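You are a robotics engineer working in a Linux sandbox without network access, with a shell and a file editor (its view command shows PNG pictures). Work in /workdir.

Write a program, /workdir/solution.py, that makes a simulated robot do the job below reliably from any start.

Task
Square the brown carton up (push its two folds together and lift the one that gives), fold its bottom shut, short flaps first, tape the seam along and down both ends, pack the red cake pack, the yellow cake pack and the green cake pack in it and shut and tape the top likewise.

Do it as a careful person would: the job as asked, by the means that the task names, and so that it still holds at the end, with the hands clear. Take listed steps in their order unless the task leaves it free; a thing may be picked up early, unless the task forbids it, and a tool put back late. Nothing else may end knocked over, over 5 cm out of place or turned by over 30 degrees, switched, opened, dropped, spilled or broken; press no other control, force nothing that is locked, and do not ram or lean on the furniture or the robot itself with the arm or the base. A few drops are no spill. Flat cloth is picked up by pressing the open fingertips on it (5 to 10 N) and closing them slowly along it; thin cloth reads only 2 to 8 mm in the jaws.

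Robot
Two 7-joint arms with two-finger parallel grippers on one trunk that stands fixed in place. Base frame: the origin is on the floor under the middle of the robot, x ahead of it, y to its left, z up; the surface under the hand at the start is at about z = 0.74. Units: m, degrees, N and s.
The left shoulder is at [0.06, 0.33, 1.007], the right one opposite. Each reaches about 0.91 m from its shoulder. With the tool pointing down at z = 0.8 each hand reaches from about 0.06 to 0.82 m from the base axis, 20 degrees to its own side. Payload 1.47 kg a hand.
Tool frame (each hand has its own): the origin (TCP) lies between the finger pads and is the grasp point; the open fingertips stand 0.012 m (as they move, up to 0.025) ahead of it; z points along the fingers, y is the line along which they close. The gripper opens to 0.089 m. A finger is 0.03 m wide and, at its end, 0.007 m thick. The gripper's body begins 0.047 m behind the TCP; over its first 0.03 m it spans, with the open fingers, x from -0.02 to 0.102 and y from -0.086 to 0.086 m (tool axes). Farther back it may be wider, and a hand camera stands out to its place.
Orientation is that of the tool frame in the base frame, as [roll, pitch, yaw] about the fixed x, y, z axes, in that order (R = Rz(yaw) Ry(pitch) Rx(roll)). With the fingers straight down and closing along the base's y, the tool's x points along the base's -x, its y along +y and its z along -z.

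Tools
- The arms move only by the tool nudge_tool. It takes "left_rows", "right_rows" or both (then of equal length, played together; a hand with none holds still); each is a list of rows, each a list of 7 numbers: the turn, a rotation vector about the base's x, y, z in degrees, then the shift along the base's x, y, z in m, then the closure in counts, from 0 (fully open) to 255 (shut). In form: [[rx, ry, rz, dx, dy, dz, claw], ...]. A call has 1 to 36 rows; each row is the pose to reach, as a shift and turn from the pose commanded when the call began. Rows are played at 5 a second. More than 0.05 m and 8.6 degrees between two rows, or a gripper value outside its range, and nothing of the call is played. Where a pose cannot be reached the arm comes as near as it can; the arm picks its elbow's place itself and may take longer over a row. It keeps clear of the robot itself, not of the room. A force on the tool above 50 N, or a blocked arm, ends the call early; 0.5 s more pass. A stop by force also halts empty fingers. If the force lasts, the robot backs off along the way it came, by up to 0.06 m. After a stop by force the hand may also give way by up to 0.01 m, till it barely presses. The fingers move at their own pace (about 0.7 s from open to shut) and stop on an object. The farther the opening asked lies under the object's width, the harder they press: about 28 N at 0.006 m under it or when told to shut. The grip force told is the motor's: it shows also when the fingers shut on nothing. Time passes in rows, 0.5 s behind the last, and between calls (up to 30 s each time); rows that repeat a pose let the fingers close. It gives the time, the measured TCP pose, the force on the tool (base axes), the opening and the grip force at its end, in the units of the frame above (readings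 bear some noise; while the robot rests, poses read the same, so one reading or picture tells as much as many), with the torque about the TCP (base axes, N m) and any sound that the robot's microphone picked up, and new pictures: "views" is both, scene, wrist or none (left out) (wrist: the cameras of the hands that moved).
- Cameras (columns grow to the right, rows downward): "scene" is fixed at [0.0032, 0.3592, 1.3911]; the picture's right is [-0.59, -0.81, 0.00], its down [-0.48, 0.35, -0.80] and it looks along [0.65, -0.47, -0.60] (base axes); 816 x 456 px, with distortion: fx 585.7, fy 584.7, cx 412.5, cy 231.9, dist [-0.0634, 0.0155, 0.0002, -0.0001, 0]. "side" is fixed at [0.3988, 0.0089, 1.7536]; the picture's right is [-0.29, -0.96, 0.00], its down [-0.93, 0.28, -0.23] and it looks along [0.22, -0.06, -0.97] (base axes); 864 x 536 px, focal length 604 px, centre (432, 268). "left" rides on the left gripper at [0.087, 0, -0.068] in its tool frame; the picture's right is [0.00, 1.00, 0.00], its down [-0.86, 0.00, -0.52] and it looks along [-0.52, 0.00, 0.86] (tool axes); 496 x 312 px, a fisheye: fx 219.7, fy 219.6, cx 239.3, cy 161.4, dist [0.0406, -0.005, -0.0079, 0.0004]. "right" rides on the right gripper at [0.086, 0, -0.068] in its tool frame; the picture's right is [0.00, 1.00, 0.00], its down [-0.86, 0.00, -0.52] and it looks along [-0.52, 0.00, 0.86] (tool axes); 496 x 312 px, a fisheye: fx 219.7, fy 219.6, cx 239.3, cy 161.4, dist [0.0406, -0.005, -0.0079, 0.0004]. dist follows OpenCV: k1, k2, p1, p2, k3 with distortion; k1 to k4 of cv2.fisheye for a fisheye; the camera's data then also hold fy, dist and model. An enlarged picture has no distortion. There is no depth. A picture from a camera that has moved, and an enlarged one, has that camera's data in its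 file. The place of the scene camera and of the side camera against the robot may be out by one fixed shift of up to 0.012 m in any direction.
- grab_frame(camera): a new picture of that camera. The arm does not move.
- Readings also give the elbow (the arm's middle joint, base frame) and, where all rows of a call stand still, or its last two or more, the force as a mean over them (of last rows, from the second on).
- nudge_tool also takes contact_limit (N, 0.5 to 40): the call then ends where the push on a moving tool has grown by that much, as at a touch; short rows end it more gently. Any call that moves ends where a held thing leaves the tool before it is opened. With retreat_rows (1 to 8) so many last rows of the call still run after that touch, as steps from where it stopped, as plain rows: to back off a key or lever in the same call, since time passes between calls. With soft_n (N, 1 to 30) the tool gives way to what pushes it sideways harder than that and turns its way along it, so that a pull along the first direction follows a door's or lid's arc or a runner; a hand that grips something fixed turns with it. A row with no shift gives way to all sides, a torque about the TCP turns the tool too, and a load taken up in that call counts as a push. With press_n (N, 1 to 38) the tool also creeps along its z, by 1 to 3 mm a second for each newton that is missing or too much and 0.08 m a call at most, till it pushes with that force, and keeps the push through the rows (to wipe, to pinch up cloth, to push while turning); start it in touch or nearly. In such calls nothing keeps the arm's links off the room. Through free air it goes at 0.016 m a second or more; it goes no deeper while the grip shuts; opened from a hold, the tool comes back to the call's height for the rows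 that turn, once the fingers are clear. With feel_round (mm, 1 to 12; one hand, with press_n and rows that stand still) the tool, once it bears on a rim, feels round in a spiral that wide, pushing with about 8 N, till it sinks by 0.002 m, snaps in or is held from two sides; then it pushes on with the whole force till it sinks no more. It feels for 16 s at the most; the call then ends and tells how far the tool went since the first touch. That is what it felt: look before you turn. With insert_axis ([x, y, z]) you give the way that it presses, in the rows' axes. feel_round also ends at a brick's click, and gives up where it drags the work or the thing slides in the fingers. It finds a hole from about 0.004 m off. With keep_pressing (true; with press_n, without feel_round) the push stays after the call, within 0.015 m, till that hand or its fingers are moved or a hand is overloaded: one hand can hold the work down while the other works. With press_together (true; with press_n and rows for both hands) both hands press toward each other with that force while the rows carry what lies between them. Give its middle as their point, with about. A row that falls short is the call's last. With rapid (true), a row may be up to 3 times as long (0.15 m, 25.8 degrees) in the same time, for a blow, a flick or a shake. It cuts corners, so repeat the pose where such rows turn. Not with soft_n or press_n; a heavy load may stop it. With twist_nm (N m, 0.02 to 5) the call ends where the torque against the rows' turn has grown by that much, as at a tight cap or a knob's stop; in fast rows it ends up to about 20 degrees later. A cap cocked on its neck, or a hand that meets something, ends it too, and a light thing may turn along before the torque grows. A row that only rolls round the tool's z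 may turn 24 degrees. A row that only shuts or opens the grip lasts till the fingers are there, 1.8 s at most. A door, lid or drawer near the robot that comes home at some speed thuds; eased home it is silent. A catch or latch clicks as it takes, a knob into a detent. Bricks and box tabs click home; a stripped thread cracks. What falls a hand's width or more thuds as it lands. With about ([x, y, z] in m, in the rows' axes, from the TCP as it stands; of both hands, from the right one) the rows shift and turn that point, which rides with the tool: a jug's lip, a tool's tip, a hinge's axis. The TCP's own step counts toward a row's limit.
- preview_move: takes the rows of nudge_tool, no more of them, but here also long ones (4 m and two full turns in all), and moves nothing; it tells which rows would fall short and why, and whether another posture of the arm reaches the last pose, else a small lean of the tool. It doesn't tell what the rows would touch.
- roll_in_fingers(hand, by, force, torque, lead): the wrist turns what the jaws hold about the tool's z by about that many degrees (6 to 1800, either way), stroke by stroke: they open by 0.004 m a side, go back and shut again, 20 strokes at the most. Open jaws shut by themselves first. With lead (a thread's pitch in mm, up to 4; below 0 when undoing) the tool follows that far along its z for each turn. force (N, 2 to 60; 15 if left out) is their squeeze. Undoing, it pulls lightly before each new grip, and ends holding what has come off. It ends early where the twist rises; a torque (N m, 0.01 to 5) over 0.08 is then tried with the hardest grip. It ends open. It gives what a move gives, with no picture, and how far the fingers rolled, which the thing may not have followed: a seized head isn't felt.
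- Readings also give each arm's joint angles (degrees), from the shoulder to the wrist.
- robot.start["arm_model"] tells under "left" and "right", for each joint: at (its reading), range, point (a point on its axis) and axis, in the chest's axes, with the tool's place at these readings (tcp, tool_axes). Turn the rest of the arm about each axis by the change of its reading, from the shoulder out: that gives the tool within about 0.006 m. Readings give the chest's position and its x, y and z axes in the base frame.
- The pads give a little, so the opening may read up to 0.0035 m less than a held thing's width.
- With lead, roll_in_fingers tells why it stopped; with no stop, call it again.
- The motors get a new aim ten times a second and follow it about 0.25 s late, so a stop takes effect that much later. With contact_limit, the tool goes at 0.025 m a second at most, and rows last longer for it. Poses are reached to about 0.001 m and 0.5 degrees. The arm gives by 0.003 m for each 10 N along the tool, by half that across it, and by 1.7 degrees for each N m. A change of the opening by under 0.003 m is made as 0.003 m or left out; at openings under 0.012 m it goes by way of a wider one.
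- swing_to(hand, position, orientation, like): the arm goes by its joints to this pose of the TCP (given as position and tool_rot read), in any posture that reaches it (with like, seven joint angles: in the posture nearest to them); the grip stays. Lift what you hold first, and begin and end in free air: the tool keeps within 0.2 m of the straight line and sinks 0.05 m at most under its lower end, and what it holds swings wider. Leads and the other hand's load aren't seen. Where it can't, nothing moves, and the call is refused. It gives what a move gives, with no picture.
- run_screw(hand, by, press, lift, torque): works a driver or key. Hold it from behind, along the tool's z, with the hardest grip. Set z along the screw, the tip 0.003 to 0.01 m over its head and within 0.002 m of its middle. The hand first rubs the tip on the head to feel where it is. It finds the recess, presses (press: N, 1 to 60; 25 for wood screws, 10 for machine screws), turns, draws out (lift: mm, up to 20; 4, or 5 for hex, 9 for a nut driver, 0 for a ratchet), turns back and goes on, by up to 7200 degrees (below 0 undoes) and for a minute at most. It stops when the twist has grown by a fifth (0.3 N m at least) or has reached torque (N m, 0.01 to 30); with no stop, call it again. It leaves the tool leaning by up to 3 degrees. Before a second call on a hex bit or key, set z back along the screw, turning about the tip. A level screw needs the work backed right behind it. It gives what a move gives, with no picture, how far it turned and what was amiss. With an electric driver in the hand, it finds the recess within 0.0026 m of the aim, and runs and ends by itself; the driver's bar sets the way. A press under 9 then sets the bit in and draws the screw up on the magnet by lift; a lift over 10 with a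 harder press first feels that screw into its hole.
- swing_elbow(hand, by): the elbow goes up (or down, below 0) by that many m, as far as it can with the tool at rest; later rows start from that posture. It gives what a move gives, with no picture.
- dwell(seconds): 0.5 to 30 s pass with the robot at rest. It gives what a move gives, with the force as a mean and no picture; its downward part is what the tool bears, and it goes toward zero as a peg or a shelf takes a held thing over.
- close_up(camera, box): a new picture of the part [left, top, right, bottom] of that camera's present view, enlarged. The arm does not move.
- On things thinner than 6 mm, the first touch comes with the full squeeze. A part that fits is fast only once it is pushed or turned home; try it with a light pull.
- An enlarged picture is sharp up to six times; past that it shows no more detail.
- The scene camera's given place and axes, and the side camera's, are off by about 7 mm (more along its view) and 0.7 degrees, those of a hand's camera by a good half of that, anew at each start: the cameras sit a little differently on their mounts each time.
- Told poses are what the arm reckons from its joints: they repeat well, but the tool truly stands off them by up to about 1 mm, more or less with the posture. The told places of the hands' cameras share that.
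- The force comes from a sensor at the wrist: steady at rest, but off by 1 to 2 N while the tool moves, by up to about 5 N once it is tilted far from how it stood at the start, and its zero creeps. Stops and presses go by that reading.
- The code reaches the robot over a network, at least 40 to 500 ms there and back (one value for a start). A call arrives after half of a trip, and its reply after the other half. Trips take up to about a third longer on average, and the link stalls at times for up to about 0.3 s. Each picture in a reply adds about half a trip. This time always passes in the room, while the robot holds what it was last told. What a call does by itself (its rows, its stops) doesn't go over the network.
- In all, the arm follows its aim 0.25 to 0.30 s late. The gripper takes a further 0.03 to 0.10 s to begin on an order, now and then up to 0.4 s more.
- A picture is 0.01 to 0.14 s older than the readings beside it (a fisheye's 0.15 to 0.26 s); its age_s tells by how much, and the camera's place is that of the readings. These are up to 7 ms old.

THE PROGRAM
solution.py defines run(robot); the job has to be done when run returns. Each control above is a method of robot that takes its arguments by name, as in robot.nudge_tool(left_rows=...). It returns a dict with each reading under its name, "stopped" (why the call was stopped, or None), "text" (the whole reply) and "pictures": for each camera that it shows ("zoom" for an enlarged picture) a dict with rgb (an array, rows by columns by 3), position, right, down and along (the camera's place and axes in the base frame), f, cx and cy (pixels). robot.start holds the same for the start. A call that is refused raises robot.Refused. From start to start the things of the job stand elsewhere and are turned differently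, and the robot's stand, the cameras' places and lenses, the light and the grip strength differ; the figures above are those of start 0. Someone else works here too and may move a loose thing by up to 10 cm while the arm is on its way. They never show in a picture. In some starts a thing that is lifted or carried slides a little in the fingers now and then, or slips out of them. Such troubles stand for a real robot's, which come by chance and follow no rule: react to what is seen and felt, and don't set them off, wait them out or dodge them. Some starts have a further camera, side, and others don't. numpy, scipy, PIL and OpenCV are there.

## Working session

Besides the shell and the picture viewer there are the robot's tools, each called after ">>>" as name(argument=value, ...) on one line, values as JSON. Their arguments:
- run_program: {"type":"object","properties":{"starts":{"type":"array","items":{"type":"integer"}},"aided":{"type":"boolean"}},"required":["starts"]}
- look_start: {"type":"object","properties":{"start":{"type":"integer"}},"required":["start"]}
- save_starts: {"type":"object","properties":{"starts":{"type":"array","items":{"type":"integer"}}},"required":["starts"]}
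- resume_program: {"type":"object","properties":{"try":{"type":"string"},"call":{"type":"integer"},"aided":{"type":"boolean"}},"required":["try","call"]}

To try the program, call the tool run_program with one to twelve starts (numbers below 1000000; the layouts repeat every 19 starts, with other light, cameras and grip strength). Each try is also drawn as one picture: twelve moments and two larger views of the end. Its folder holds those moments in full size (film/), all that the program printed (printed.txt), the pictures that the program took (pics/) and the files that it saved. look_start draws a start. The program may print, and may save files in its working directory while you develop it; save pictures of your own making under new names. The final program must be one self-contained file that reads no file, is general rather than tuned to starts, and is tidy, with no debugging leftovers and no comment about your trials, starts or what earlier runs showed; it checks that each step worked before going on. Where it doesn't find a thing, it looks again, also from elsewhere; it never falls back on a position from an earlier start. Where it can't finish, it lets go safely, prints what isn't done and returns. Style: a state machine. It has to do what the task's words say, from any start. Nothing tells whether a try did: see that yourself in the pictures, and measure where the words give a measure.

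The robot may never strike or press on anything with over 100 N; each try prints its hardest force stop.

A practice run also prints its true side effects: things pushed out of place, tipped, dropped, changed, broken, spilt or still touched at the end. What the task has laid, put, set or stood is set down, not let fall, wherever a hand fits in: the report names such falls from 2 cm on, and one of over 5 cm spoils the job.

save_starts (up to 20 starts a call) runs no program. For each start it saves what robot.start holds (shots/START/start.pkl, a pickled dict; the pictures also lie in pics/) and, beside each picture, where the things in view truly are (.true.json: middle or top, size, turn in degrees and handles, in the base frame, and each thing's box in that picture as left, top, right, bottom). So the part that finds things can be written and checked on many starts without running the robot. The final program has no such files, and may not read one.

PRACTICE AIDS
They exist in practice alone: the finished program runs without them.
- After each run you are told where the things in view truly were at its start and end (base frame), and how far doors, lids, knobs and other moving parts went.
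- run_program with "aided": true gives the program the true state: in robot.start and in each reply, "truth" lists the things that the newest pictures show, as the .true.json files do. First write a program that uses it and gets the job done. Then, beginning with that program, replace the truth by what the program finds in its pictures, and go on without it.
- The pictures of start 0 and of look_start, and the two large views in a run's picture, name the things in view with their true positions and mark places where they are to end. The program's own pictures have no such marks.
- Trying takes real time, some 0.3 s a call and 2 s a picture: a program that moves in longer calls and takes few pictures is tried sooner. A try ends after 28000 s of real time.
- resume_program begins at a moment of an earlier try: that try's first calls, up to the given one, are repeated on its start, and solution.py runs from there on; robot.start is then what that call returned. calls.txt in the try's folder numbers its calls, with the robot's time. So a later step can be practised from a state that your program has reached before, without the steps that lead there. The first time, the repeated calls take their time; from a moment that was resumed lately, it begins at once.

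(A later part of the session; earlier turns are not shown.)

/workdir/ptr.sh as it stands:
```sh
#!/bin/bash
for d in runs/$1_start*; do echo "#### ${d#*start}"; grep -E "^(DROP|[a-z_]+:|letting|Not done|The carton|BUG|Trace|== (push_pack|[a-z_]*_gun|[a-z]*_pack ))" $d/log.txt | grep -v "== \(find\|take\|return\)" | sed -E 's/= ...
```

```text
truly, at the start (base frame, m): brown carton middle [0.516, -0.253, 0.742], turned -75.0 degrees; red cake pack middle [0.475, 0.22, 0.759], turned -20.0 degrees; brown carton inside top [0.478, -0.263, 0.823], turned -75.0 degrees; yellow cake pack middle [0.634, -0.013, 0.759], turned -73.0 degrees; green cake pack middle [0.425, -0.033, 0.759], turned -165.0 degrees; brown carton left bottom flap middle [0.43, -0.249, 0.748], turned to 0.0 degrees (shut 90.0, open 0.0); brown carton front bottom flap middle [0.433, -0.274, 0.742], turned to 0.0 degrees (shut 90.0, open 0.0); brown carton back bottom flap middle [0.473, -0.429, 0.751], turned to 0.0 degrees (shut 90.0, open 0.0); brown carton left wall middle [0.51, -0.228, 0.748], turned to 2.0 degrees (shut 90.0, open 0.0); brown carton right bottom flap middle [0.483, -0.452, 0.745], turned to -0.0 degrees (shut 90.0, open 0.0); brown carton back wall middle [0.556, -0.407, 0.751], turned to 178.0 degrees (shut 90.0, open 0.0); brown carton right wall middle [0.563, -0.432, 0.745], turned to 2.0 degrees (shut 90.0, open 0.0); brown carton left top flap middle [0.59, -0.208, 0.748], turned to 0.0 degrees (shut 90.0, open 0.0); brown carton front top flap middle [0.6, -0.231, 0.742], turned to 0.0 degrees (shut 90.0, open 0.0); brown carton back top flap middle [0.64, -0.386, 0.751], turned to 0.0 degrees (shut 90.0, open 0.0); brown carton right top flap middle [0.643, -0.411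, 0.745], turned to -0.0 degrees (shut 90.0, open 0.0)
truly, at the end (base frame, m): brown carton middle [0.589, -0.082, 0.787], turned -69.0 degrees; brown carton inside top [0.512, -0.111, 0.748], turned -69.0 degrees; yellow cake pack middle [0.489, -0.043, 0.766], turned 23.0 degrees; green cake pack middle [0.514, -0.118, 0.765], turned 21.0 degrees; brown carton left top flap middle [0.49, -0.051, 0.829], turned to 90.0 degrees (shut 90.0, open 0.0); brown carton right top flap middle [0.536, -0.176, 0.829], turned to 90.0 degrees (shut 90.0, open 0.0); brown carton left wall middle [0.475, -0.014, 0.787], turned to 88.3 degrees (shut 90.0, open 0.0); brown carton right wall middle [0.552, -0.213, 0.787], turned to 88.3 degrees (shut 90.0, open 0.0); brown carton back top flap middle [0.476, -0.13, 0.833], turned to 90.3 degrees (shut 90.0, open 0.0); brown carton front top flap middle [0.551, -0.096, 0.833], turned to 90.3 degrees (shut 90.0, open 0.0); brown carton left bottom flap middle [0.49, -0.051, 0.745], turned to 89.7 degrees (shut 90.0, open 0.0); brown carton back wall middle [0.438, -0.145, 0.787], turned to 91.7 degrees (shut 90.0, open 0.0); brown carton front bottom flap middle [0.551, -0.096, 0.742], turned to 90.0 degrees (shut 90.0, open 0.0); brown carton back bottom flap middle [0.476, -0.13, 0.742], turned to 90.0 degrees (shut 90.0, open 0.0); leaflet middle [0.9, -0.254, 0.873], turned -91.0 degrees; blue tape gun middle [0.64, -0.602, 0.769], turned 16.0 degrees
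truly, parts that move: brown carton left bottom flap turns from 90 (shut) to 0 (open) degrees: 0 at the start, 0 to 122.8 on the way, 89.7 at the end; brown carton front bottom flap turns from 90 (shut) to 0 (open) degrees: 0 at the start, 0 to 90.3 on the way, 90 at the end; brown carton back bottom flap turns from 90 (shut) to 0 (open) degrees: 0 at the start, 0 to 90.3 on the way, 90 at the end; brown carton left wall turns from 90 (shut) to 0 (open) degrees: 2 at the start, 2 to 135 on the way, 88.3 at the end; brown carton right bottom flap turns from 90 (shut) to 0 (open) degrees: -0 at the start, -0 to 120.9 on the way, 89.7 at the end; brown carton back wall turns from 90 (shut) to 0 (open) degrees: 178 at the start, 45 to 178 on the way, 91.7 at the end; brown carton right wall turns from 90 (shut) to 0 (open) degrees: 2 at the start, 2 to 135 on the way, 88.3 at the end; brown carton left top flap turns from 90 (shut) to 0 (open) degrees: 0 at the start, -1.3 to 100.7 on the way, 90 at the end

start 297: the program ran to its end; ended at 2523 s after 1213 calls; force stops 0; side effects: order bean was dropped, not set down; picture: runs/073_start297/film.png
truly, at the start (base frame, m): brown carton middle [0.52, -0.17, 0.742], turned -90.0 degrees; red cake pack middle [0.412, 0.166, 0.759], turned 98.0 degrees; brown carton inside top [0.48, -0.17, 0.823], turned -90.0 degrees; yellow cake pack middle [0.525, 0.075, 0.759], turned -93.0 degrees; green cake pack middle [0.682, 0.142, 0.759], turned -30.0 degrees; brown carton back bottom flap middle [0.434, -0.33, 0.751], turned to 0.0 degrees (shut 90.0, open 0.0); brown carton front bottom flap middle [0.434, -0.17, 0.742], turned to 0.0 degrees (shut 90.0, open 0.0); brown carton left bottom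 flap middle [0.438, -0.145, 0.748], turned to 0.0 degrees (shut 90.0, open 0.0); brown carton right bottom flap middle [0.437, -0.355, 0.745], turned to -0.0 degrees (shut 90.0, open 0.0); brown carton back wall middle [0.52, -0.33, 0.751], turned to 178.0 degrees (shut 90.0, open 0.0); brown carton left wall middle [0.52, -0.145, 0.748], turned to 2.0 degrees (shut 90.0, open 0.0); brown carton right wall middle [0.52, -0.355, 0.745], turned to 2.0 degrees (shut 90.0, open 0.0); brown carton left top flap middle [0.602, -0.145, 0.748], turned to 0.0 degrees (shut 90.0, open 0.0); brown carton back top flap middle [0.606, -0.33, 0.751], turned to 0.0 degrees (shut 90.0, open 0.0); brown carton front top flap middle [0.606, -0.17, 0.742], turned to 0.0 degrees (shut 90.0, open 0.0); brown carton right top flap middle [0.602, -0.355, 0.745], turned to -0.0 degrees (shut 90.0, open 0.0)
truly, at the end (base frame, m): brown carton middle [0.579, -0.108, 0.787], turned -74.0 degrees; red cake pack middle [0.524, -0.2, 0.766], turned 20.0 degrees; brown carton inside top [0.501, -0.13, 0.748], turned -74.0 degrees; yellow cake pack middle [0.489, -0.055, 0.766], turned -163.0 degrees; green cake pack middle [0.504, -0.126, 0.765], turned 16.0 degrees; brown carton left top flap middle [0.484, -0.068, 0.829], turned to 90.0 degrees (shut 90.0, open 0.0); brown carton right top flap middle [0.518, -0.196, 0.829], turned to 90.0 degrees (shut 90.0, open 0.0); brown carton left wall middle [0.472, -0.029, 0.787], turned to 88.5 degrees (shut 90.0, open 0.0); brown carton right wall middle [0.53, -0.235, 0.787], turned to 88.5 degrees (shut 90.0, open 0.0); brown carton back top flap middle [0.462, -0.145, 0.833], turned to 90.3 degrees (shut 90.0, open 0.0); brown carton front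 top flap middle [0.54, -0.119, 0.833], turned to 90.3 degrees (shut 90.0, open 0.0); brown carton left bottom flap middle [0.484, -0.068, 0.745], turned to 89.7 degrees (shut 90.0, open 0.0); brown carton back wall middle [0.423, -0.156, 0.787], turned to 91.5 degrees (shut 90.0, open 0.0); brown carton front bottom flap middle [0.54, -0.119, 0.742], turned to 90.0 degrees (shut 90.0, open 0.0); brown carton back bottom flap middle [0.462, -0.145, 0.742], turned to 90.0 degrees (shut 90.0, open 0.0); blue tape gun middle [0.54, -0.586, 0.769], turned -1.0 degrees
truly, parts that move: brown carton back bottom flap turns from 90 (shut) to 0 (open) degrees: 0 at the start, 0 to 90.3 on the way, 90 at the end; brown carton front bottom flap turns from 90 (shut) to 0 (open) degrees: 0 at the start, 0 to 90.3 on the way, 90 at the end; brown carton left bottom flap turns from 90 (shut) to 0 (open) degrees: 0 at the start, 0 to 123.3 on the way, 89.7 at the end; brown carton right bottom flap turns from 90 (shut) to 0 (open) degrees: -0 at the start, -0 to 121.8 on the way, 89.7 at the end; brown carton back wall turns from 90 (shut) to 0 (open) degrees: 178 at the start, 45 to 178 on the way, 91.5 at the end; brown carton left wall turns from 90 (shut) to 0 (open) degrees: 2 at the start, 2 to 135 on the way, 88.5 at the end; brown carton right wall turns from 90 (shut) to 0 (open) degrees: 2 at the start, 2 to 135 on the way, 88.5 at the end; brown carton left top flap turns from 90 (shut) to 0 (open) degrees: 0 at the start, 0 to 115.2 on the way, 90 at the end

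start 298: the program ran to its end; ended at 2568 s after 1165 calls; force stops 0; side effects: none; picture: runs/073_start298/film.png
truly, at the start (base frame, m): brown carton middle [0.678, -0.198, 0.742], turned -76.0 degrees; red cake pack middle [0.493, 0.042, 0.759], turned 147.0 degrees; brown carton inside top [0.639, -0.207, 0.823], turned -76.0 degrees; yellow cake pack middle [0.661, 0.105, 0.759], turned -113.0 degrees; green cake pack middle [0.806, 0.07, 0.759], turned 41.0 degrees; brown carton left bottom flap middle [0.592, -0.193, 0.748], turned to 0.0 degrees (shut 90.0, open 0.0); brown carton front bottom flap middle [0.594, -0.218, 0.742], turned to 0.0 degrees (shut 90.0, open 0.0); brown carton back bottom flap middle [0.632, -0.374, 0.751], turned to 0.0 degrees (shut 90.0, open 0.0); brown carton left wall middle [0.672, -0.173, 0.748], turned to 2.0 degrees (shut 90.0, open 0.0); brown carton back wall middle [0.715, -0.353, 0.751], turned to 178.0 degrees (shut 90.0, open 0.0); brown carton left top flap middle [0.752, -0.154, 0.748], turned to 0.0 degrees (shut 90.0, open 0.0); brown carton front top flap middle [0.761, -0.177, 0.742], turned to 0.0 degrees (shut 90.0, open 0.0); brown carton back top flap middle [0.799, -0.333, 0.751], turned to 0.0 degrees (shut 90.0, open 0.0)
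truly, at the end (base frame, m): brown carton middle [0.63, -0.131, 0.787], turned -74.0 degrees; red cake pack middle [0.573, -0.238, 0.775], turned -162.0 degrees; brown carton inside top [0.551, -0.153, 0.748], turned -74.0 degrees; yellow cake pack middle [0.532, -0.082, 0.766], turned -162.0 degrees; green cake pack middle [0.555, -0.159, 0.771], turned -164.0 degrees; brown carton left top flap middle [0.535, -0.092, 0.829], turned to 90.0 degrees (shut 90.0, open 0.0); brown carton right top flap middle [0.568, -0.22, 0.829], turned to 90.0 degrees (shut 90.0, open 0.0); brown carton left wall middle [0.523, -0.053, 0.787], turned to 88.2 degrees (shut 90.0, open 0.0); brown carton right wall middle [0.58, -0.259, 0.787], turned to 88.2 degrees (shut 90.0, open 0.0); brown carton back top flap middle [0.513, -0.169, 0.833], turned to 90.2 degrees (shut 90.0, open 0.0); brown carton front top flap middle [0.591, -0.142, 0.833], turned to 90.3 degrees (shut 90.0, open 0.0); brown carton left bottom flap middle [0.535, -0.092, 0.745], turned to 89.7 degrees (shut 90.0, open 0.0); brown carton back wall middle [0.473, -0.18, 0.787], turned to 91.8 degrees (shut 90.0, open 0.0); brown carton front bottom flap middle [0.591, -0.142, 0.742], turned to 90.0 degrees (shut 90.0, open 0.0); brown carton back bottom flap middle [0.513, -0.169, 0.742], turned to 90.0 degrees (shut 90.0, open 0.0); blue tape gun middle [0.678, -0.573, 0.769], turned 0.0 degrees
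truly, parts that move: brown carton left bottom flap turns from 90 (shut) to 0 (open) degrees: 0 at the start, 0 to 121.3 on the way, 89.7 at the end; brown carton front bottom flap turns from 90 (shut) to 0 (open) degrees: 0 at the start, 0 to 90.3 on the way, 90 at the end; brown carton back bottom flap turns from 90 (shut) to 0 (open) degrees: 0 at the start, 0 to 90.3 on the way, 90 at the end; brown carton left wall turns from 90 (shut) to 0 (open) degrees: 2 at the start, 2 to 135 on the way, 88.2 at the end; brown carton back wall turns from 90 (shut) to 0 (open) degrees: 178 at the start, 45 to 178 on the way, 91.8 at the end; brown carton left top flap turns from 90 (shut) to 0 (open) degrees: 0 at the start, -1.1 to 101.6 on the way, 90 at the end; brown carton front top flap turns from 90 (shut) to 0 (open) degrees: 0 at the start, -48.9 to 90.3 on the way, 90.3 at the end; brown carton back top flap turns from 90 (shut) to 0 (open) degrees: 0 at the start, -49.3 to 90.3 on the way, 90.2 at the end

start 299: the program ran to its end; ended at 2918 s after 1465 calls; force stops 0; side effects: none; picture: runs/073_start299/film.png
truly, at the start (base frame, m): brown carton middle [0.646, -0.049, 0.742], turned -98.0 degrees; red cake pack middle [0.542, 0.239, 0.759], turned -134.0 degrees; brown carton inside top [0.606, -0.043, 0.823], turned -98.0 degrees; yellow cake pack middle [0.683, 0.209, 0.759], turned -100.0 degrees; green cake pack middle [0.882, 0.217, 0.759], turned -105.0 degrees; brown carton back bottom flap middle [0.538, -0.195, 0.751], turned to 0.0 degrees (shut 90.0, open 0.0); brown carton front bottom flap middle [0.56, -0.037, 0.742], turned to 0.0 degrees (shut 90.0, open 0.0); brown carton left bottom flap middle [0.567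, -0.013, 0.748], turned to 0.0 degrees (shut 90.0, open 0.0); brown carton back wall middle [0.623, -0.207, 0.751], turned to 178.0 degrees (shut 90.0, open 0.0); brown carton left wall middle [0.649, -0.024, 0.748], turned to 2.0 degrees (shut 90.0, open 0.0)
truly, at the end (base frame, m): brown carton middle [0.658, -0.072, 0.787], turned -71.0 degrees; red cake pack middle [0.6, -0.173, 0.766], turned 18.0 degrees; brown carton inside top [0.581, -0.098, 0.748], turned -71.0 degrees; yellow cake pack middle [0.559, -0.028, 0.766], turned -162.0 degrees; green cake pack middle [0.578, -0.098, 0.764], turned -161.0 degrees; brown carton left top flap middle [0.56, -0.036, 0.829], turned to 90.0 degrees (shut 90.0, open 0.0); brown carton right top flap middle [0.602, -0.161, 0.829], turned to 90.0 degrees (shut 90.0, open 0.0); brown carton left wall middle [0.547, 0.003, 0.787], turned to 89.7 degrees (shut 90.0, open 0.0); brown carton right wall middle [0.615, -0.2, 0.787], turned to 89.7 degrees (shut 90.0, open 0.0); brown carton back top flap middle [0.542, -0.112, 0.833], turned to 90.3 degrees (shut 90.0, open 0.0); brown carton front top flap middle [0.62, -0.085, 0.833], turned to 90.3 degrees (shut 90.0, open 0.0); brown carton back wall middle [0.504, -0.125, 0.787], turned to 90.3 degrees (shut 90.0, open 0.0); brown carton left bottom flap middle [0.56, -0.036, 0.745], turned to 89.7 degrees (shut 90.0, open 0.0); blue tape gun middle [0.688, -0.452, 0.769], turned 19.0 degrees; brown carton back bottom flap middle [0.542, -0.112, 0.742], turned to 90.0 degrees (shut 90.0, open 0.0); brown carton front bottom flap middle [0.62, -0.085, 0.742], turned to 90.0 degrees (shut 90.0, open 0.0)
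truly, parts that move: brown carton back bottom flap turns from 90 (shut) to 0 (open) degrees: 0 at the start, 0 to 90.3 on the way, 90 at the end; brown carton front bottom flap turns from 90 (shut) to 0 (open) degrees: 0 at the start, 0 to 90.3 on the way, 90 at the end; brown carton left bottom flap turns from 90 (shut) to 0 (open) degrees: 0 at the start, 0 to 127.8 on the way, 89.7 at the end; brown carton back wall turns from 90 (shut) to 0 (open) degrees: 178 at the start, 45 to 178 on the way, 90.3 at the end; brown carton left wall turns from 90 (shut) to 0 (open) degrees: 2 at the start, 2 to 135 on the way, 89.7 at the end; brown carton back top flap turns from 90 (shut) to 0 (open) degrees: 0 at the start, -46.8 to 90.3 on the way, 90.3 at the end; brown carton front top flap turns from 90 (shut) to 0 (open) degrees: 0 at the start, -63.1 to 90.3 on the way, 90.3 at the end; brown carton left top flap turns from 90 (shut) to 0 (open) degrees: 0 at the start, 0 to 115.8 on the way, 90 at the end

start 300: the program ran to its end; ended at 2410 s after 1220 calls; force stops 0; side effects: order sesame was dropped, not set down; picture: runs/073_start300/film.png
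truly, at the start (base frame, m): red cake pack middle [0.495, -0.014, 0.759], turned -176.0 degrees; brown carton inside top [0.481, -0.195, 0.823], turned -94.0 degrees; yellow cake pack middle [0.548, 0.11, 0.759], turned 83.0 degrees; green cake pack middle [0.773, 0.119, 0.759], turned -114.0 degrees; brown carton left bottom flap middle [0.44, -0.167, 0.748], turned to 0.0 degrees (shut 90.0, open 0.0); brown carton front bottom flap middle [0.434, -0.192, 0.742], turned to 0.0 degrees (shut 90.0, open 0.0); brown carton back bottom flap middle [0.422, -0.351, 0.751], turned to 0.0 degrees (shut 90.0, open 0.0); brown carton left wall middle [0.522, -0.173, 0.748], turned to 2.0 degrees (shut 90.0, open 0.0); brown carton right bottom flap middle [0.424, -0.377, 0.745], turned to -0.0 degrees (shut 90.0, open 0.0); brown carton back wall middle [0.508, -0.358, 0.751], turned to 178.0 degrees (shut 90.0, open 0.0); brown carton right wall middle [0.506, -0.383, 0.745], turned to 2.0 degrees (shut 90.0, open 0.0); brown carton left top flap middle [0.604, -0.179, 0.748], turned to 0.0 degrees (shut 90.0, open 0.0); brown carton front top flap middle [0.606, -0.205, 0.742], turned to 0.0 degrees (shut 90.0, open 0.0); brown carton back top flap middle [0.594, -0.364, 0.751], turned to 0.0 degrees (shut 90.0, open 0.0); brown carton right top flap middle [0.589, -0.389, 0.745], turned to -0.0 degrees (shut 90.0, open 0.0)
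truly, at the end (base frame, m): brown carton middle [0.587, -0.101, 0.787], turned -68.0 degrees; red cake pack middle [0.478, -0.066, 0.766], turned 22.0 degrees; brown carton inside top [0.511, -0.131, 0.748], turned -68.0 degrees; yellow cake pack middle [0.539, -0.204, 0.766], turned -157.0 degrees; green cake pack middle [0.512, -0.135, 0.771], turned 21.0 degrees; brown carton left top flap middle [0.488, -0.071, 0.829], turned to 90.0 degrees (shut 90.0, open 0.0); brown carton right top flap middle [0.535, -0.194, 0.829], turned to 90.0 degrees (shut 90.0, open 0.0); brown carton left wall middle [0.472, -0.033, 0.787], turned to 88.9 degrees (shut 90.0, open 0.0); brown carton right wall middle [0.551, -0.232, 0.787], turned to 88.9 degrees (shut 90.0, open 0.0); brown carton back top flap middle [0.474, -0.149, 0.833], turned to 90.3 degrees (shut 90.0, open 0.0); brown carton front top flap middle [0.549, -0.116, 0.833], turned to 90.3 degrees (shut 90.0, open 0.0); brown carton left bottom flap middle [0.488, -0.071, 0.745], turned to 89.7 degrees (shut 90.0, open 0.0); brown carton back wall middle [0.436, -0.164, 0.787], turned to 91.1 degrees (shut 90.0, open 0.0); brown carton back bottom flap middle [0.474, -0.149, 0.742], turned to 90.0 degrees (shut 90.0, open 0.0); brown carton front bottom flap middle [0.549, -0.116, 0.742], turned to 90.0 degrees (shut 90.0, open 0.0); blue tape gun middle [0.676, -0.566, 0.769], turned -2.0 degrees
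truly, parts that move: brown carton left bottom flap turns from 90 (shut) to 0 (open) degrees: 0 at the start, 0 to 124 on the way, 89.7 at the end; brown carton front bottom flap turns from 90 (shut) to 0 (open) degrees: 0 at the start, 0 to 90.3 on the way, 90 at the end; brown carton back bottom flap turns from 90 (shut) to 0 (open) degrees: 0 at the start, 0 to 90.3 on the way, 90 at the end; brown carton left wall turns from 90 (shut) to 0 (open) degrees: 2 at the start, 2 to 135 on the way, 88.9 at the end; brown carton right bottom flap turns from 90 (shut) to 0 (open) degrees: -0 at the start, -0 to 120.4 on the way, 89.7 at the end; brown carton back wall turns from 90 (shut) to 0 (open) degrees: 178 at the start, 45 to 178 on the way, 91.1 at the end; brown carton right wall turns from 90 (shut) to 0 (open) degrees: 2 at the start, 2 to 135 on the way, 88.9 at the end; brown carton left top flap turns from 90 (shut) to 0 (open) degrees: 0 at the start, -1.1 to 101.4 on the way, 90 at the end

start 301: the program ran to its end; ended at 1768 s after 872 calls; force stops 0; side effects: order walnut was dropped, not set down; picture: runs/073_start301/film.png
truly, at the start (base frame, m): brown carton middle [0.618, -0.069, 0.742], turned -78.0 degrees; red cake pack middle [0.495, 0.146, 0.759], turned 55.0 degrees; brown carton inside top [0.579, -0.077, 0.823], turned -78.0 degrees; yellow cake pack middle [0.64, 0.224, 0.759], turned -105.0 degrees; green cake pack middle [0.778, 0.148, 0.759], turned 38.0 degrees; brown carton front bottom flap middle [0.534, -0.087, 0.742], turned to 0.0 degrees (shut 90.0, open 0.0); brown carton left bottom flap middle [0.532, -0.062, 0.748], turned to 0.0 degrees (shut 90.0, open 0.0); brown carton back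 bottom flap middle [0.567, -0.243, 0.751], turned to 0.0 degrees (shut 90.0, open 0.0); brown carton right bottom flap middle [0.577, -0.267, 0.745], turned to -0.0 degrees (shut 90.0, open 0.0); brown carton left wall middle [0.613, -0.044, 0.748], turned to 2.0 degrees (shut 90.0, open 0.0); brown carton back wall middle [0.652, -0.225, 0.751], turned to 178.0 degrees (shut 90.0, open 0.0); brown carton right wall middle [0.657, -0.25, 0.745], turned to 2.0 degrees (shut 90.0, open 0.0); brown carton left top flap middle [0.693, -0.027, 0.748], turned to 0.0 degrees (shut 90.0, open 0.0); brown carton front top flap middle [0.703, -0.051, 0.742], turned to 0.0 degrees (shut 90.0, open 0.0); brown carton back top flap middle [0.736, -0.207, 0.751], turned to 0.0 degrees (shut 90.0, open 0.0); brown carton right top flap middle [0.738, -0.232, 0.745], turned to -0.0 degrees (shut 90.0, open 0.0)
truly, at the end (base frame, m): brown carton middle [0.568, -0.138, 0.788], turned -66.0 degrees; red cake pack middle [0.524, -0.245, 0.766], turned -154.0 degrees; brown carton inside top [0.494, -0.172, 0.748], turned -66.0 degrees; yellow cake pack middle [0.46, -0.12, 0.812], turned 9.0 degrees; green cake pack middle [0.778, 0.148, 0.759], turned 38.0 degrees; brown carton left top flap middle [0.45, -0.076, 0.87], turned to -1.4 degrees (shut 90.0, open 0.0); brown carton front top flap middle [0.582, -0.132, 0.871], turned to -22.5 degrees (shut 90.0, open 0.0); brown carton back top flap middle [0.406, -0.217, 0.87], turned to -23.5 degrees (shut 90.0, open 0.0); brown carton right top flap middle [0.539, -0.272, 0.87], turned to 0.0 degrees (shut 90.0, open 0.0); brown carton left wall middle [0.45, -0.077, 0.787], turned to 88.2 degrees (shut 90.0, open 0.0); brown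 carton back wall middle [0.421, -0.21, 0.787], turned to 91.8 degrees (shut 90.0, open 0.0); brown carton left bottom flap middle [0.468, -0.114, 0.746], turned to 89.7 degrees (shut 90.0, open 0.0); brown carton front bottom flap middle [0.531, -0.155, 0.742], turned to 89.9 degrees (shut 90.0, open 0.0); brown carton back bottom flap middle [0.458, -0.194, 0.742], turned to 89.9 degrees (shut 90.0, open 0.0); brown carton right wall middle [0.539, -0.272, 0.787], turned to 88.2 degrees (shut 90.0, open 0.0); brown carton right bottom flap middle [0.521, -0.235, 0.746], turned to 89.7 degrees (shut 90.0, open 0.0)
truly, parts that move: brown carton front bottom flap turns from 90 (shut) to 0 (open) degrees: 0 at the start, 0 to 90.3 on the way, 89.9 at the end; brown carton left bottom flap turns from 90 (shut) to 0 (open) degrees: 0 at the start, 0 to 122.5 on the way, 89.7 at the end; brown carton back bottom flap turns from 90 (shut) to 0 (open) degrees: 0 at the start, 0 to 90.3 on the way, 89.9 at the end; brown carton right bottom flap turns from 90 (shut) to 0 (open) degrees: -0 at the start, -0.1 to 121.7 on the way, 89.7 at the end; brown carton left wall turns from 90 (shut) to 0 (open) degrees: 2 at the start, 2 to 135 on the way, 88.2 at the end; brown carton back wall turns from 90 (shut) to 0 (open) degrees: 178 at the start, 45 to 178 on the way, 91.8 at the end; brown carton right wall turns from 90 (shut) to 0 (open) degrees: 2 at the start, 2 to 135 on the way, 88.2 at the end; brown carton left top flap turns from 90 (shut) to 0 (open) degrees: 0 at the start, -1.5 to 0 on the way, -1.4 at the end
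```

```bash
cd /workdir && cp solution_064.py solution.py && (test -d dev_bak_073 || cp -r dev dev_bak_073) && md5sum solution.py solution_064.py && ls
```

```text
815006b42218e5c267d30080beceddb2  solution.py
815006b42218e5c267d30080beceddb2  solution_064.py
__pycache__
cam.py
dev
dev_bak_050
dev_bak_052
dev_bak_056
dev_bak_059
dev_bak_060
dev_bak_061
dev_bak_064
dev_bak_069
dev_bak_071
dev_bak_072
dev_bak_073
ed.py
fp.sh
go.py
last.sh
lf.sh
lg.sh
lg2.sh
lg3.sh
lp.sh
mk.sh
mont.py
ov.sh
pics
ptr.sh
runs
shots
solution.py
solution_061.py
solution_064.py
start0
trials.sh
v
ver.py
wrap.py
```

```bash
cd /workdir && cat mk.sh && wc -l dev/f_*.py && ./ptr.sh 073 | head -150
```

```text
#!/bin/bash
cd /workdir; cat $(for f in "$@"; do echo dev/$f.py; done) > solution.py; python3 -m py_compile solution.py
   110 dev/f_arm.py
   146 dev/f_dbg.py
   683 dev/f_eyes.py
   350 dev/f_hands.py
   146 dev/f_head.py
  1246 dev/f_job.py
  2681 total
#### 290
DROP red @0.38 [0.487 0.131 0.914]|fetch435|push517|pack: stopped (left hand): the held thing left the tool|push649
 DROP green @0.93 [ 0.516 -0.075 0.986]|fetch717|fetch_pack: stopped in row 3 (right hand): the held thing left the tool|fetch744|fetch_pack: the fingers do not go down round the green pack
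 DROP tape gun at 0.82 [ 0.566 -0.487 0.968]
 DROP tape gun at 0.42 [ 0.582 -0.053 1.059]|fetch1010|DONE|
#### 291
tape: stopped (right hand): the held thing left the tool|fetch269
 DROP red @0.79 [0.627 0.047 1.001]|push628
 DROP yellow @0.91 [ 0.567 -0.114 0.986]|fetch699|push792|pack: the green pack is not where it was
 DROP green @0.4 [0.657 0.115 0.992]
 DROP tape gun at 0.95 [ 0.596 -0.343 1.037]|topple1088|fetch1111|tape: stopped (right hand): the held thing left the tool|fetch1193
 DROP tape gun at 0.5 [ 0.598 -0.016 1.096]|6x find_gun: the tape gun is not to be seen|GAVEUP|
#### 292
DROP red @0.71 [ 0.576 -0.018 0.992]|fetch425|push519
 DROP yellow @0.66 [0.619 0.011 1.011]|push658
 DROP green @0.83 [ 0.592 -0.028 0.988]|fetch726|fetch769|fetch_pack: the fingers do not go down round the green pack
 DROP tape gun at 0.83 [ 0.645 -0.449 0.991]|topple936|fetch966
 DROP tape gun at 0.53 [ 0.628 -0.093 1.079]|fetch1114|DONE|
#### 293
turn_over: the carton has moved
 DROP red @0.73 [ 0.526 -0.057 1.019]|fetch486|fetch521|push590
 DROP yellow @0.43 [0.541 0.156 0.989]|push707
 DROP green @0.91 [ 0.545 -0.13 0.983]|fetch795|fetch_pack: the fingers do not go down round the green pack|fetch822|fetch_pack: the fingers do not go down round the green pack
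 DROP tape gun at 0.99 [ 0.552 -0.318 1.007]
 DROP tape gun at 0.61 [ 0.756 -0.475 1.135]|fetch1076|fetch_gun: the fingers do not go down round the tape gun|fetch1094|DONE|
#### 294
DROP red @0.92 [ 0.544 -0.105 0.99 ]|fetch422|push502
 DROP yellow @0.96 [ 0.546 -0.096 0.985]|fetch571|push652
 DROP green @0.53 [0.547 0.04 0.983]
 DROP tape gun at 0.87 [ 0.572 -0.579 0.906]
 DROP tape gun at 0.57 [ 0.661 -0.307 1.031]|topple1040|fetch1060|DONE|
#### 295
DROP red @0.43 [0.505 0.08 0.962]|push541
 DROP yellow @0.88 [ 0.533 -0.035 0.992]|fetch608|fetch642|push725
 DROP green @0.73 [0.656 0.037 0.983]
 DROP tape gun at 0.88 [ 0.568 -0.363 1.001]|topple978|find_gun: the tape gun is not to be seen|fetch1060
 DROP tape gun at 0.45 [ 0.618 -0.173 0.989]|topple1212|fetch1232|DONE|
#### 296
DROP red @0.94 [ 0.557 -0.09 0.995]|fetch441|push524
 DROP yellow @0.72 [0.614 0.078 1.001]|push629
 DROP green @0.68 [ 0.503 -0.022 1.002]|fetch713
 DROP tape gun at 0.84 [ 0.581 -0.382 1.069]|topple910|fetch931
 DROP tape gun at 0.41 [ 0.591 -0.1 1.129]|fetch1078|DONE|
#### 297
DROP red @0.49 [0.457 0.034 0.979]|pack: no hand has a clear way to the red pack|push548
 DROP yellow @0.86 [ 0.528 -0.106 0.989]|fetch609|fetch643|push719
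 DROP green @0.99 [ 0.513 -0.121 0.986]|fetch790|fetch_pack: the fingers do not go down round the green pack|fetch821|fetch_pack: the fingers do not go down round the green pack
 DROP tape gun at 0.96 [ 0.565 -0.341 1.001]|topple957|fetch978|slide978|slide_gun: the tape gun does not slide|fetch1000
 DROP tape gun at 0.67 [ 0.633 -0.472 1.014]|fetch1142|slide1142|fetch1165|DONE|
#### 298
DROP red @0.45 [ 0.541 -0.001 1.045]|push502
 DROP yellow @0.86 [ 0.576 -0.072 0.988]|fetch569|push651
 DROP green @0.8 [ 0.631 -0.028 0.988]
 DROP tape gun at 0.86 [ 0.623 -0.389 1.083]|topple919|fetch941
 DROP tape gun at 0.49 [ 0.658 -0.196 1.091]|fetch1092|slide1092|fetch1117|DONE|
#### 299
tape: stopped (right hand): the held thing left the tool|fetch251
 DROP red @0.79 [0.629 0.054 1. ]|push651|pack: stopped in row 5 (left hand): the held thing left the tool
 DROP yellow @0.9 [ 0.589 -0.043 0.983]|fetch756|push866
 DROP green @0.63 [0.697 0.108 0.989]|pack: stopped in row 5 (left hand): the held thing left the tool
 DROP tape gun at 0.89 [ 0.666 -0.32 0.993]|topple1179|fetch1198|slide1198|slide_gun: the right hand did not meet what it was to press on|fetch1219
 DROP tape gun at 0.66 [ 0.659 -0.31 1.112]|fetch1397|fetch_gun: stopped in row 24 (right hand): the held thing left the tool|fetch1416|DONE|
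#### 300
DROP red @0.8 [ 0.532 -0.059 1.004]|fetch496|fetch530|push583
 DROP yellow @0.53 [0.57 0.063 0.998]|push699
 DROP green @0.86 [ 0.574 -0.081 0.993]|fetch778
 DROP tape gun at 0.97 [ 0.592 -0.381 0.998]|topple973|fetch995
 DROP tape gun at 0.6 [ 0.631 -0.412 0.994]|topple1145|fetch1166|DONE|
#### 301
tape: stopped (right hand): the held thing left the tool|topple254|topple_gun: the fingers do not go down round the tape gun|topple278|fetch296|pack: the fingers do not go down round the red pack
 DROP red @0.84 [0.572 0.007 0.991]|push656
 DROP yellow @0.76 [ 0.523 -0.076 0.998]|fetch722|fetch_pack: the yellow pack stands higher than it seemed|fetch752|fetch_pack: the yellow pack stands higher than it seemed|fetch781|fetch_pack: the yellow pack stands higher than it seemed|fetch811|fetch_pack: the yellow pack stands higher than it seemed|fetch837|fetch_pack: the yellow pack stands higher than it seemed|fetch863|fetch_pack: the yellow pack stands higher than it seemed|GAVEUP|
```

```bash
cd /workdir && ./mk.sh f_head f_eyes f_arm f_hands f_job && awk 'length>120{print FILENAME": "FNR": "length}' dev/f_head.py dev/f_eyes.py dev/f_arm.py dev/f_hands.py dev/f_job.py; python3 -m pyflakes solution.py 2>&1 | head; grep -n -i -E "truth|pickle|open\(|debug|TODO|start [0-9]|run 0" solution.py | head -20; cp solution.py /tmp/cand.py; cp solution_064.py solution.py; diff <(cat solution_064.py) /tmp/cand.py | grep -c '^[<>]'
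```

```text
dev/f_job.py: 180: 122
python3.13: No module named pyflakes
429
```

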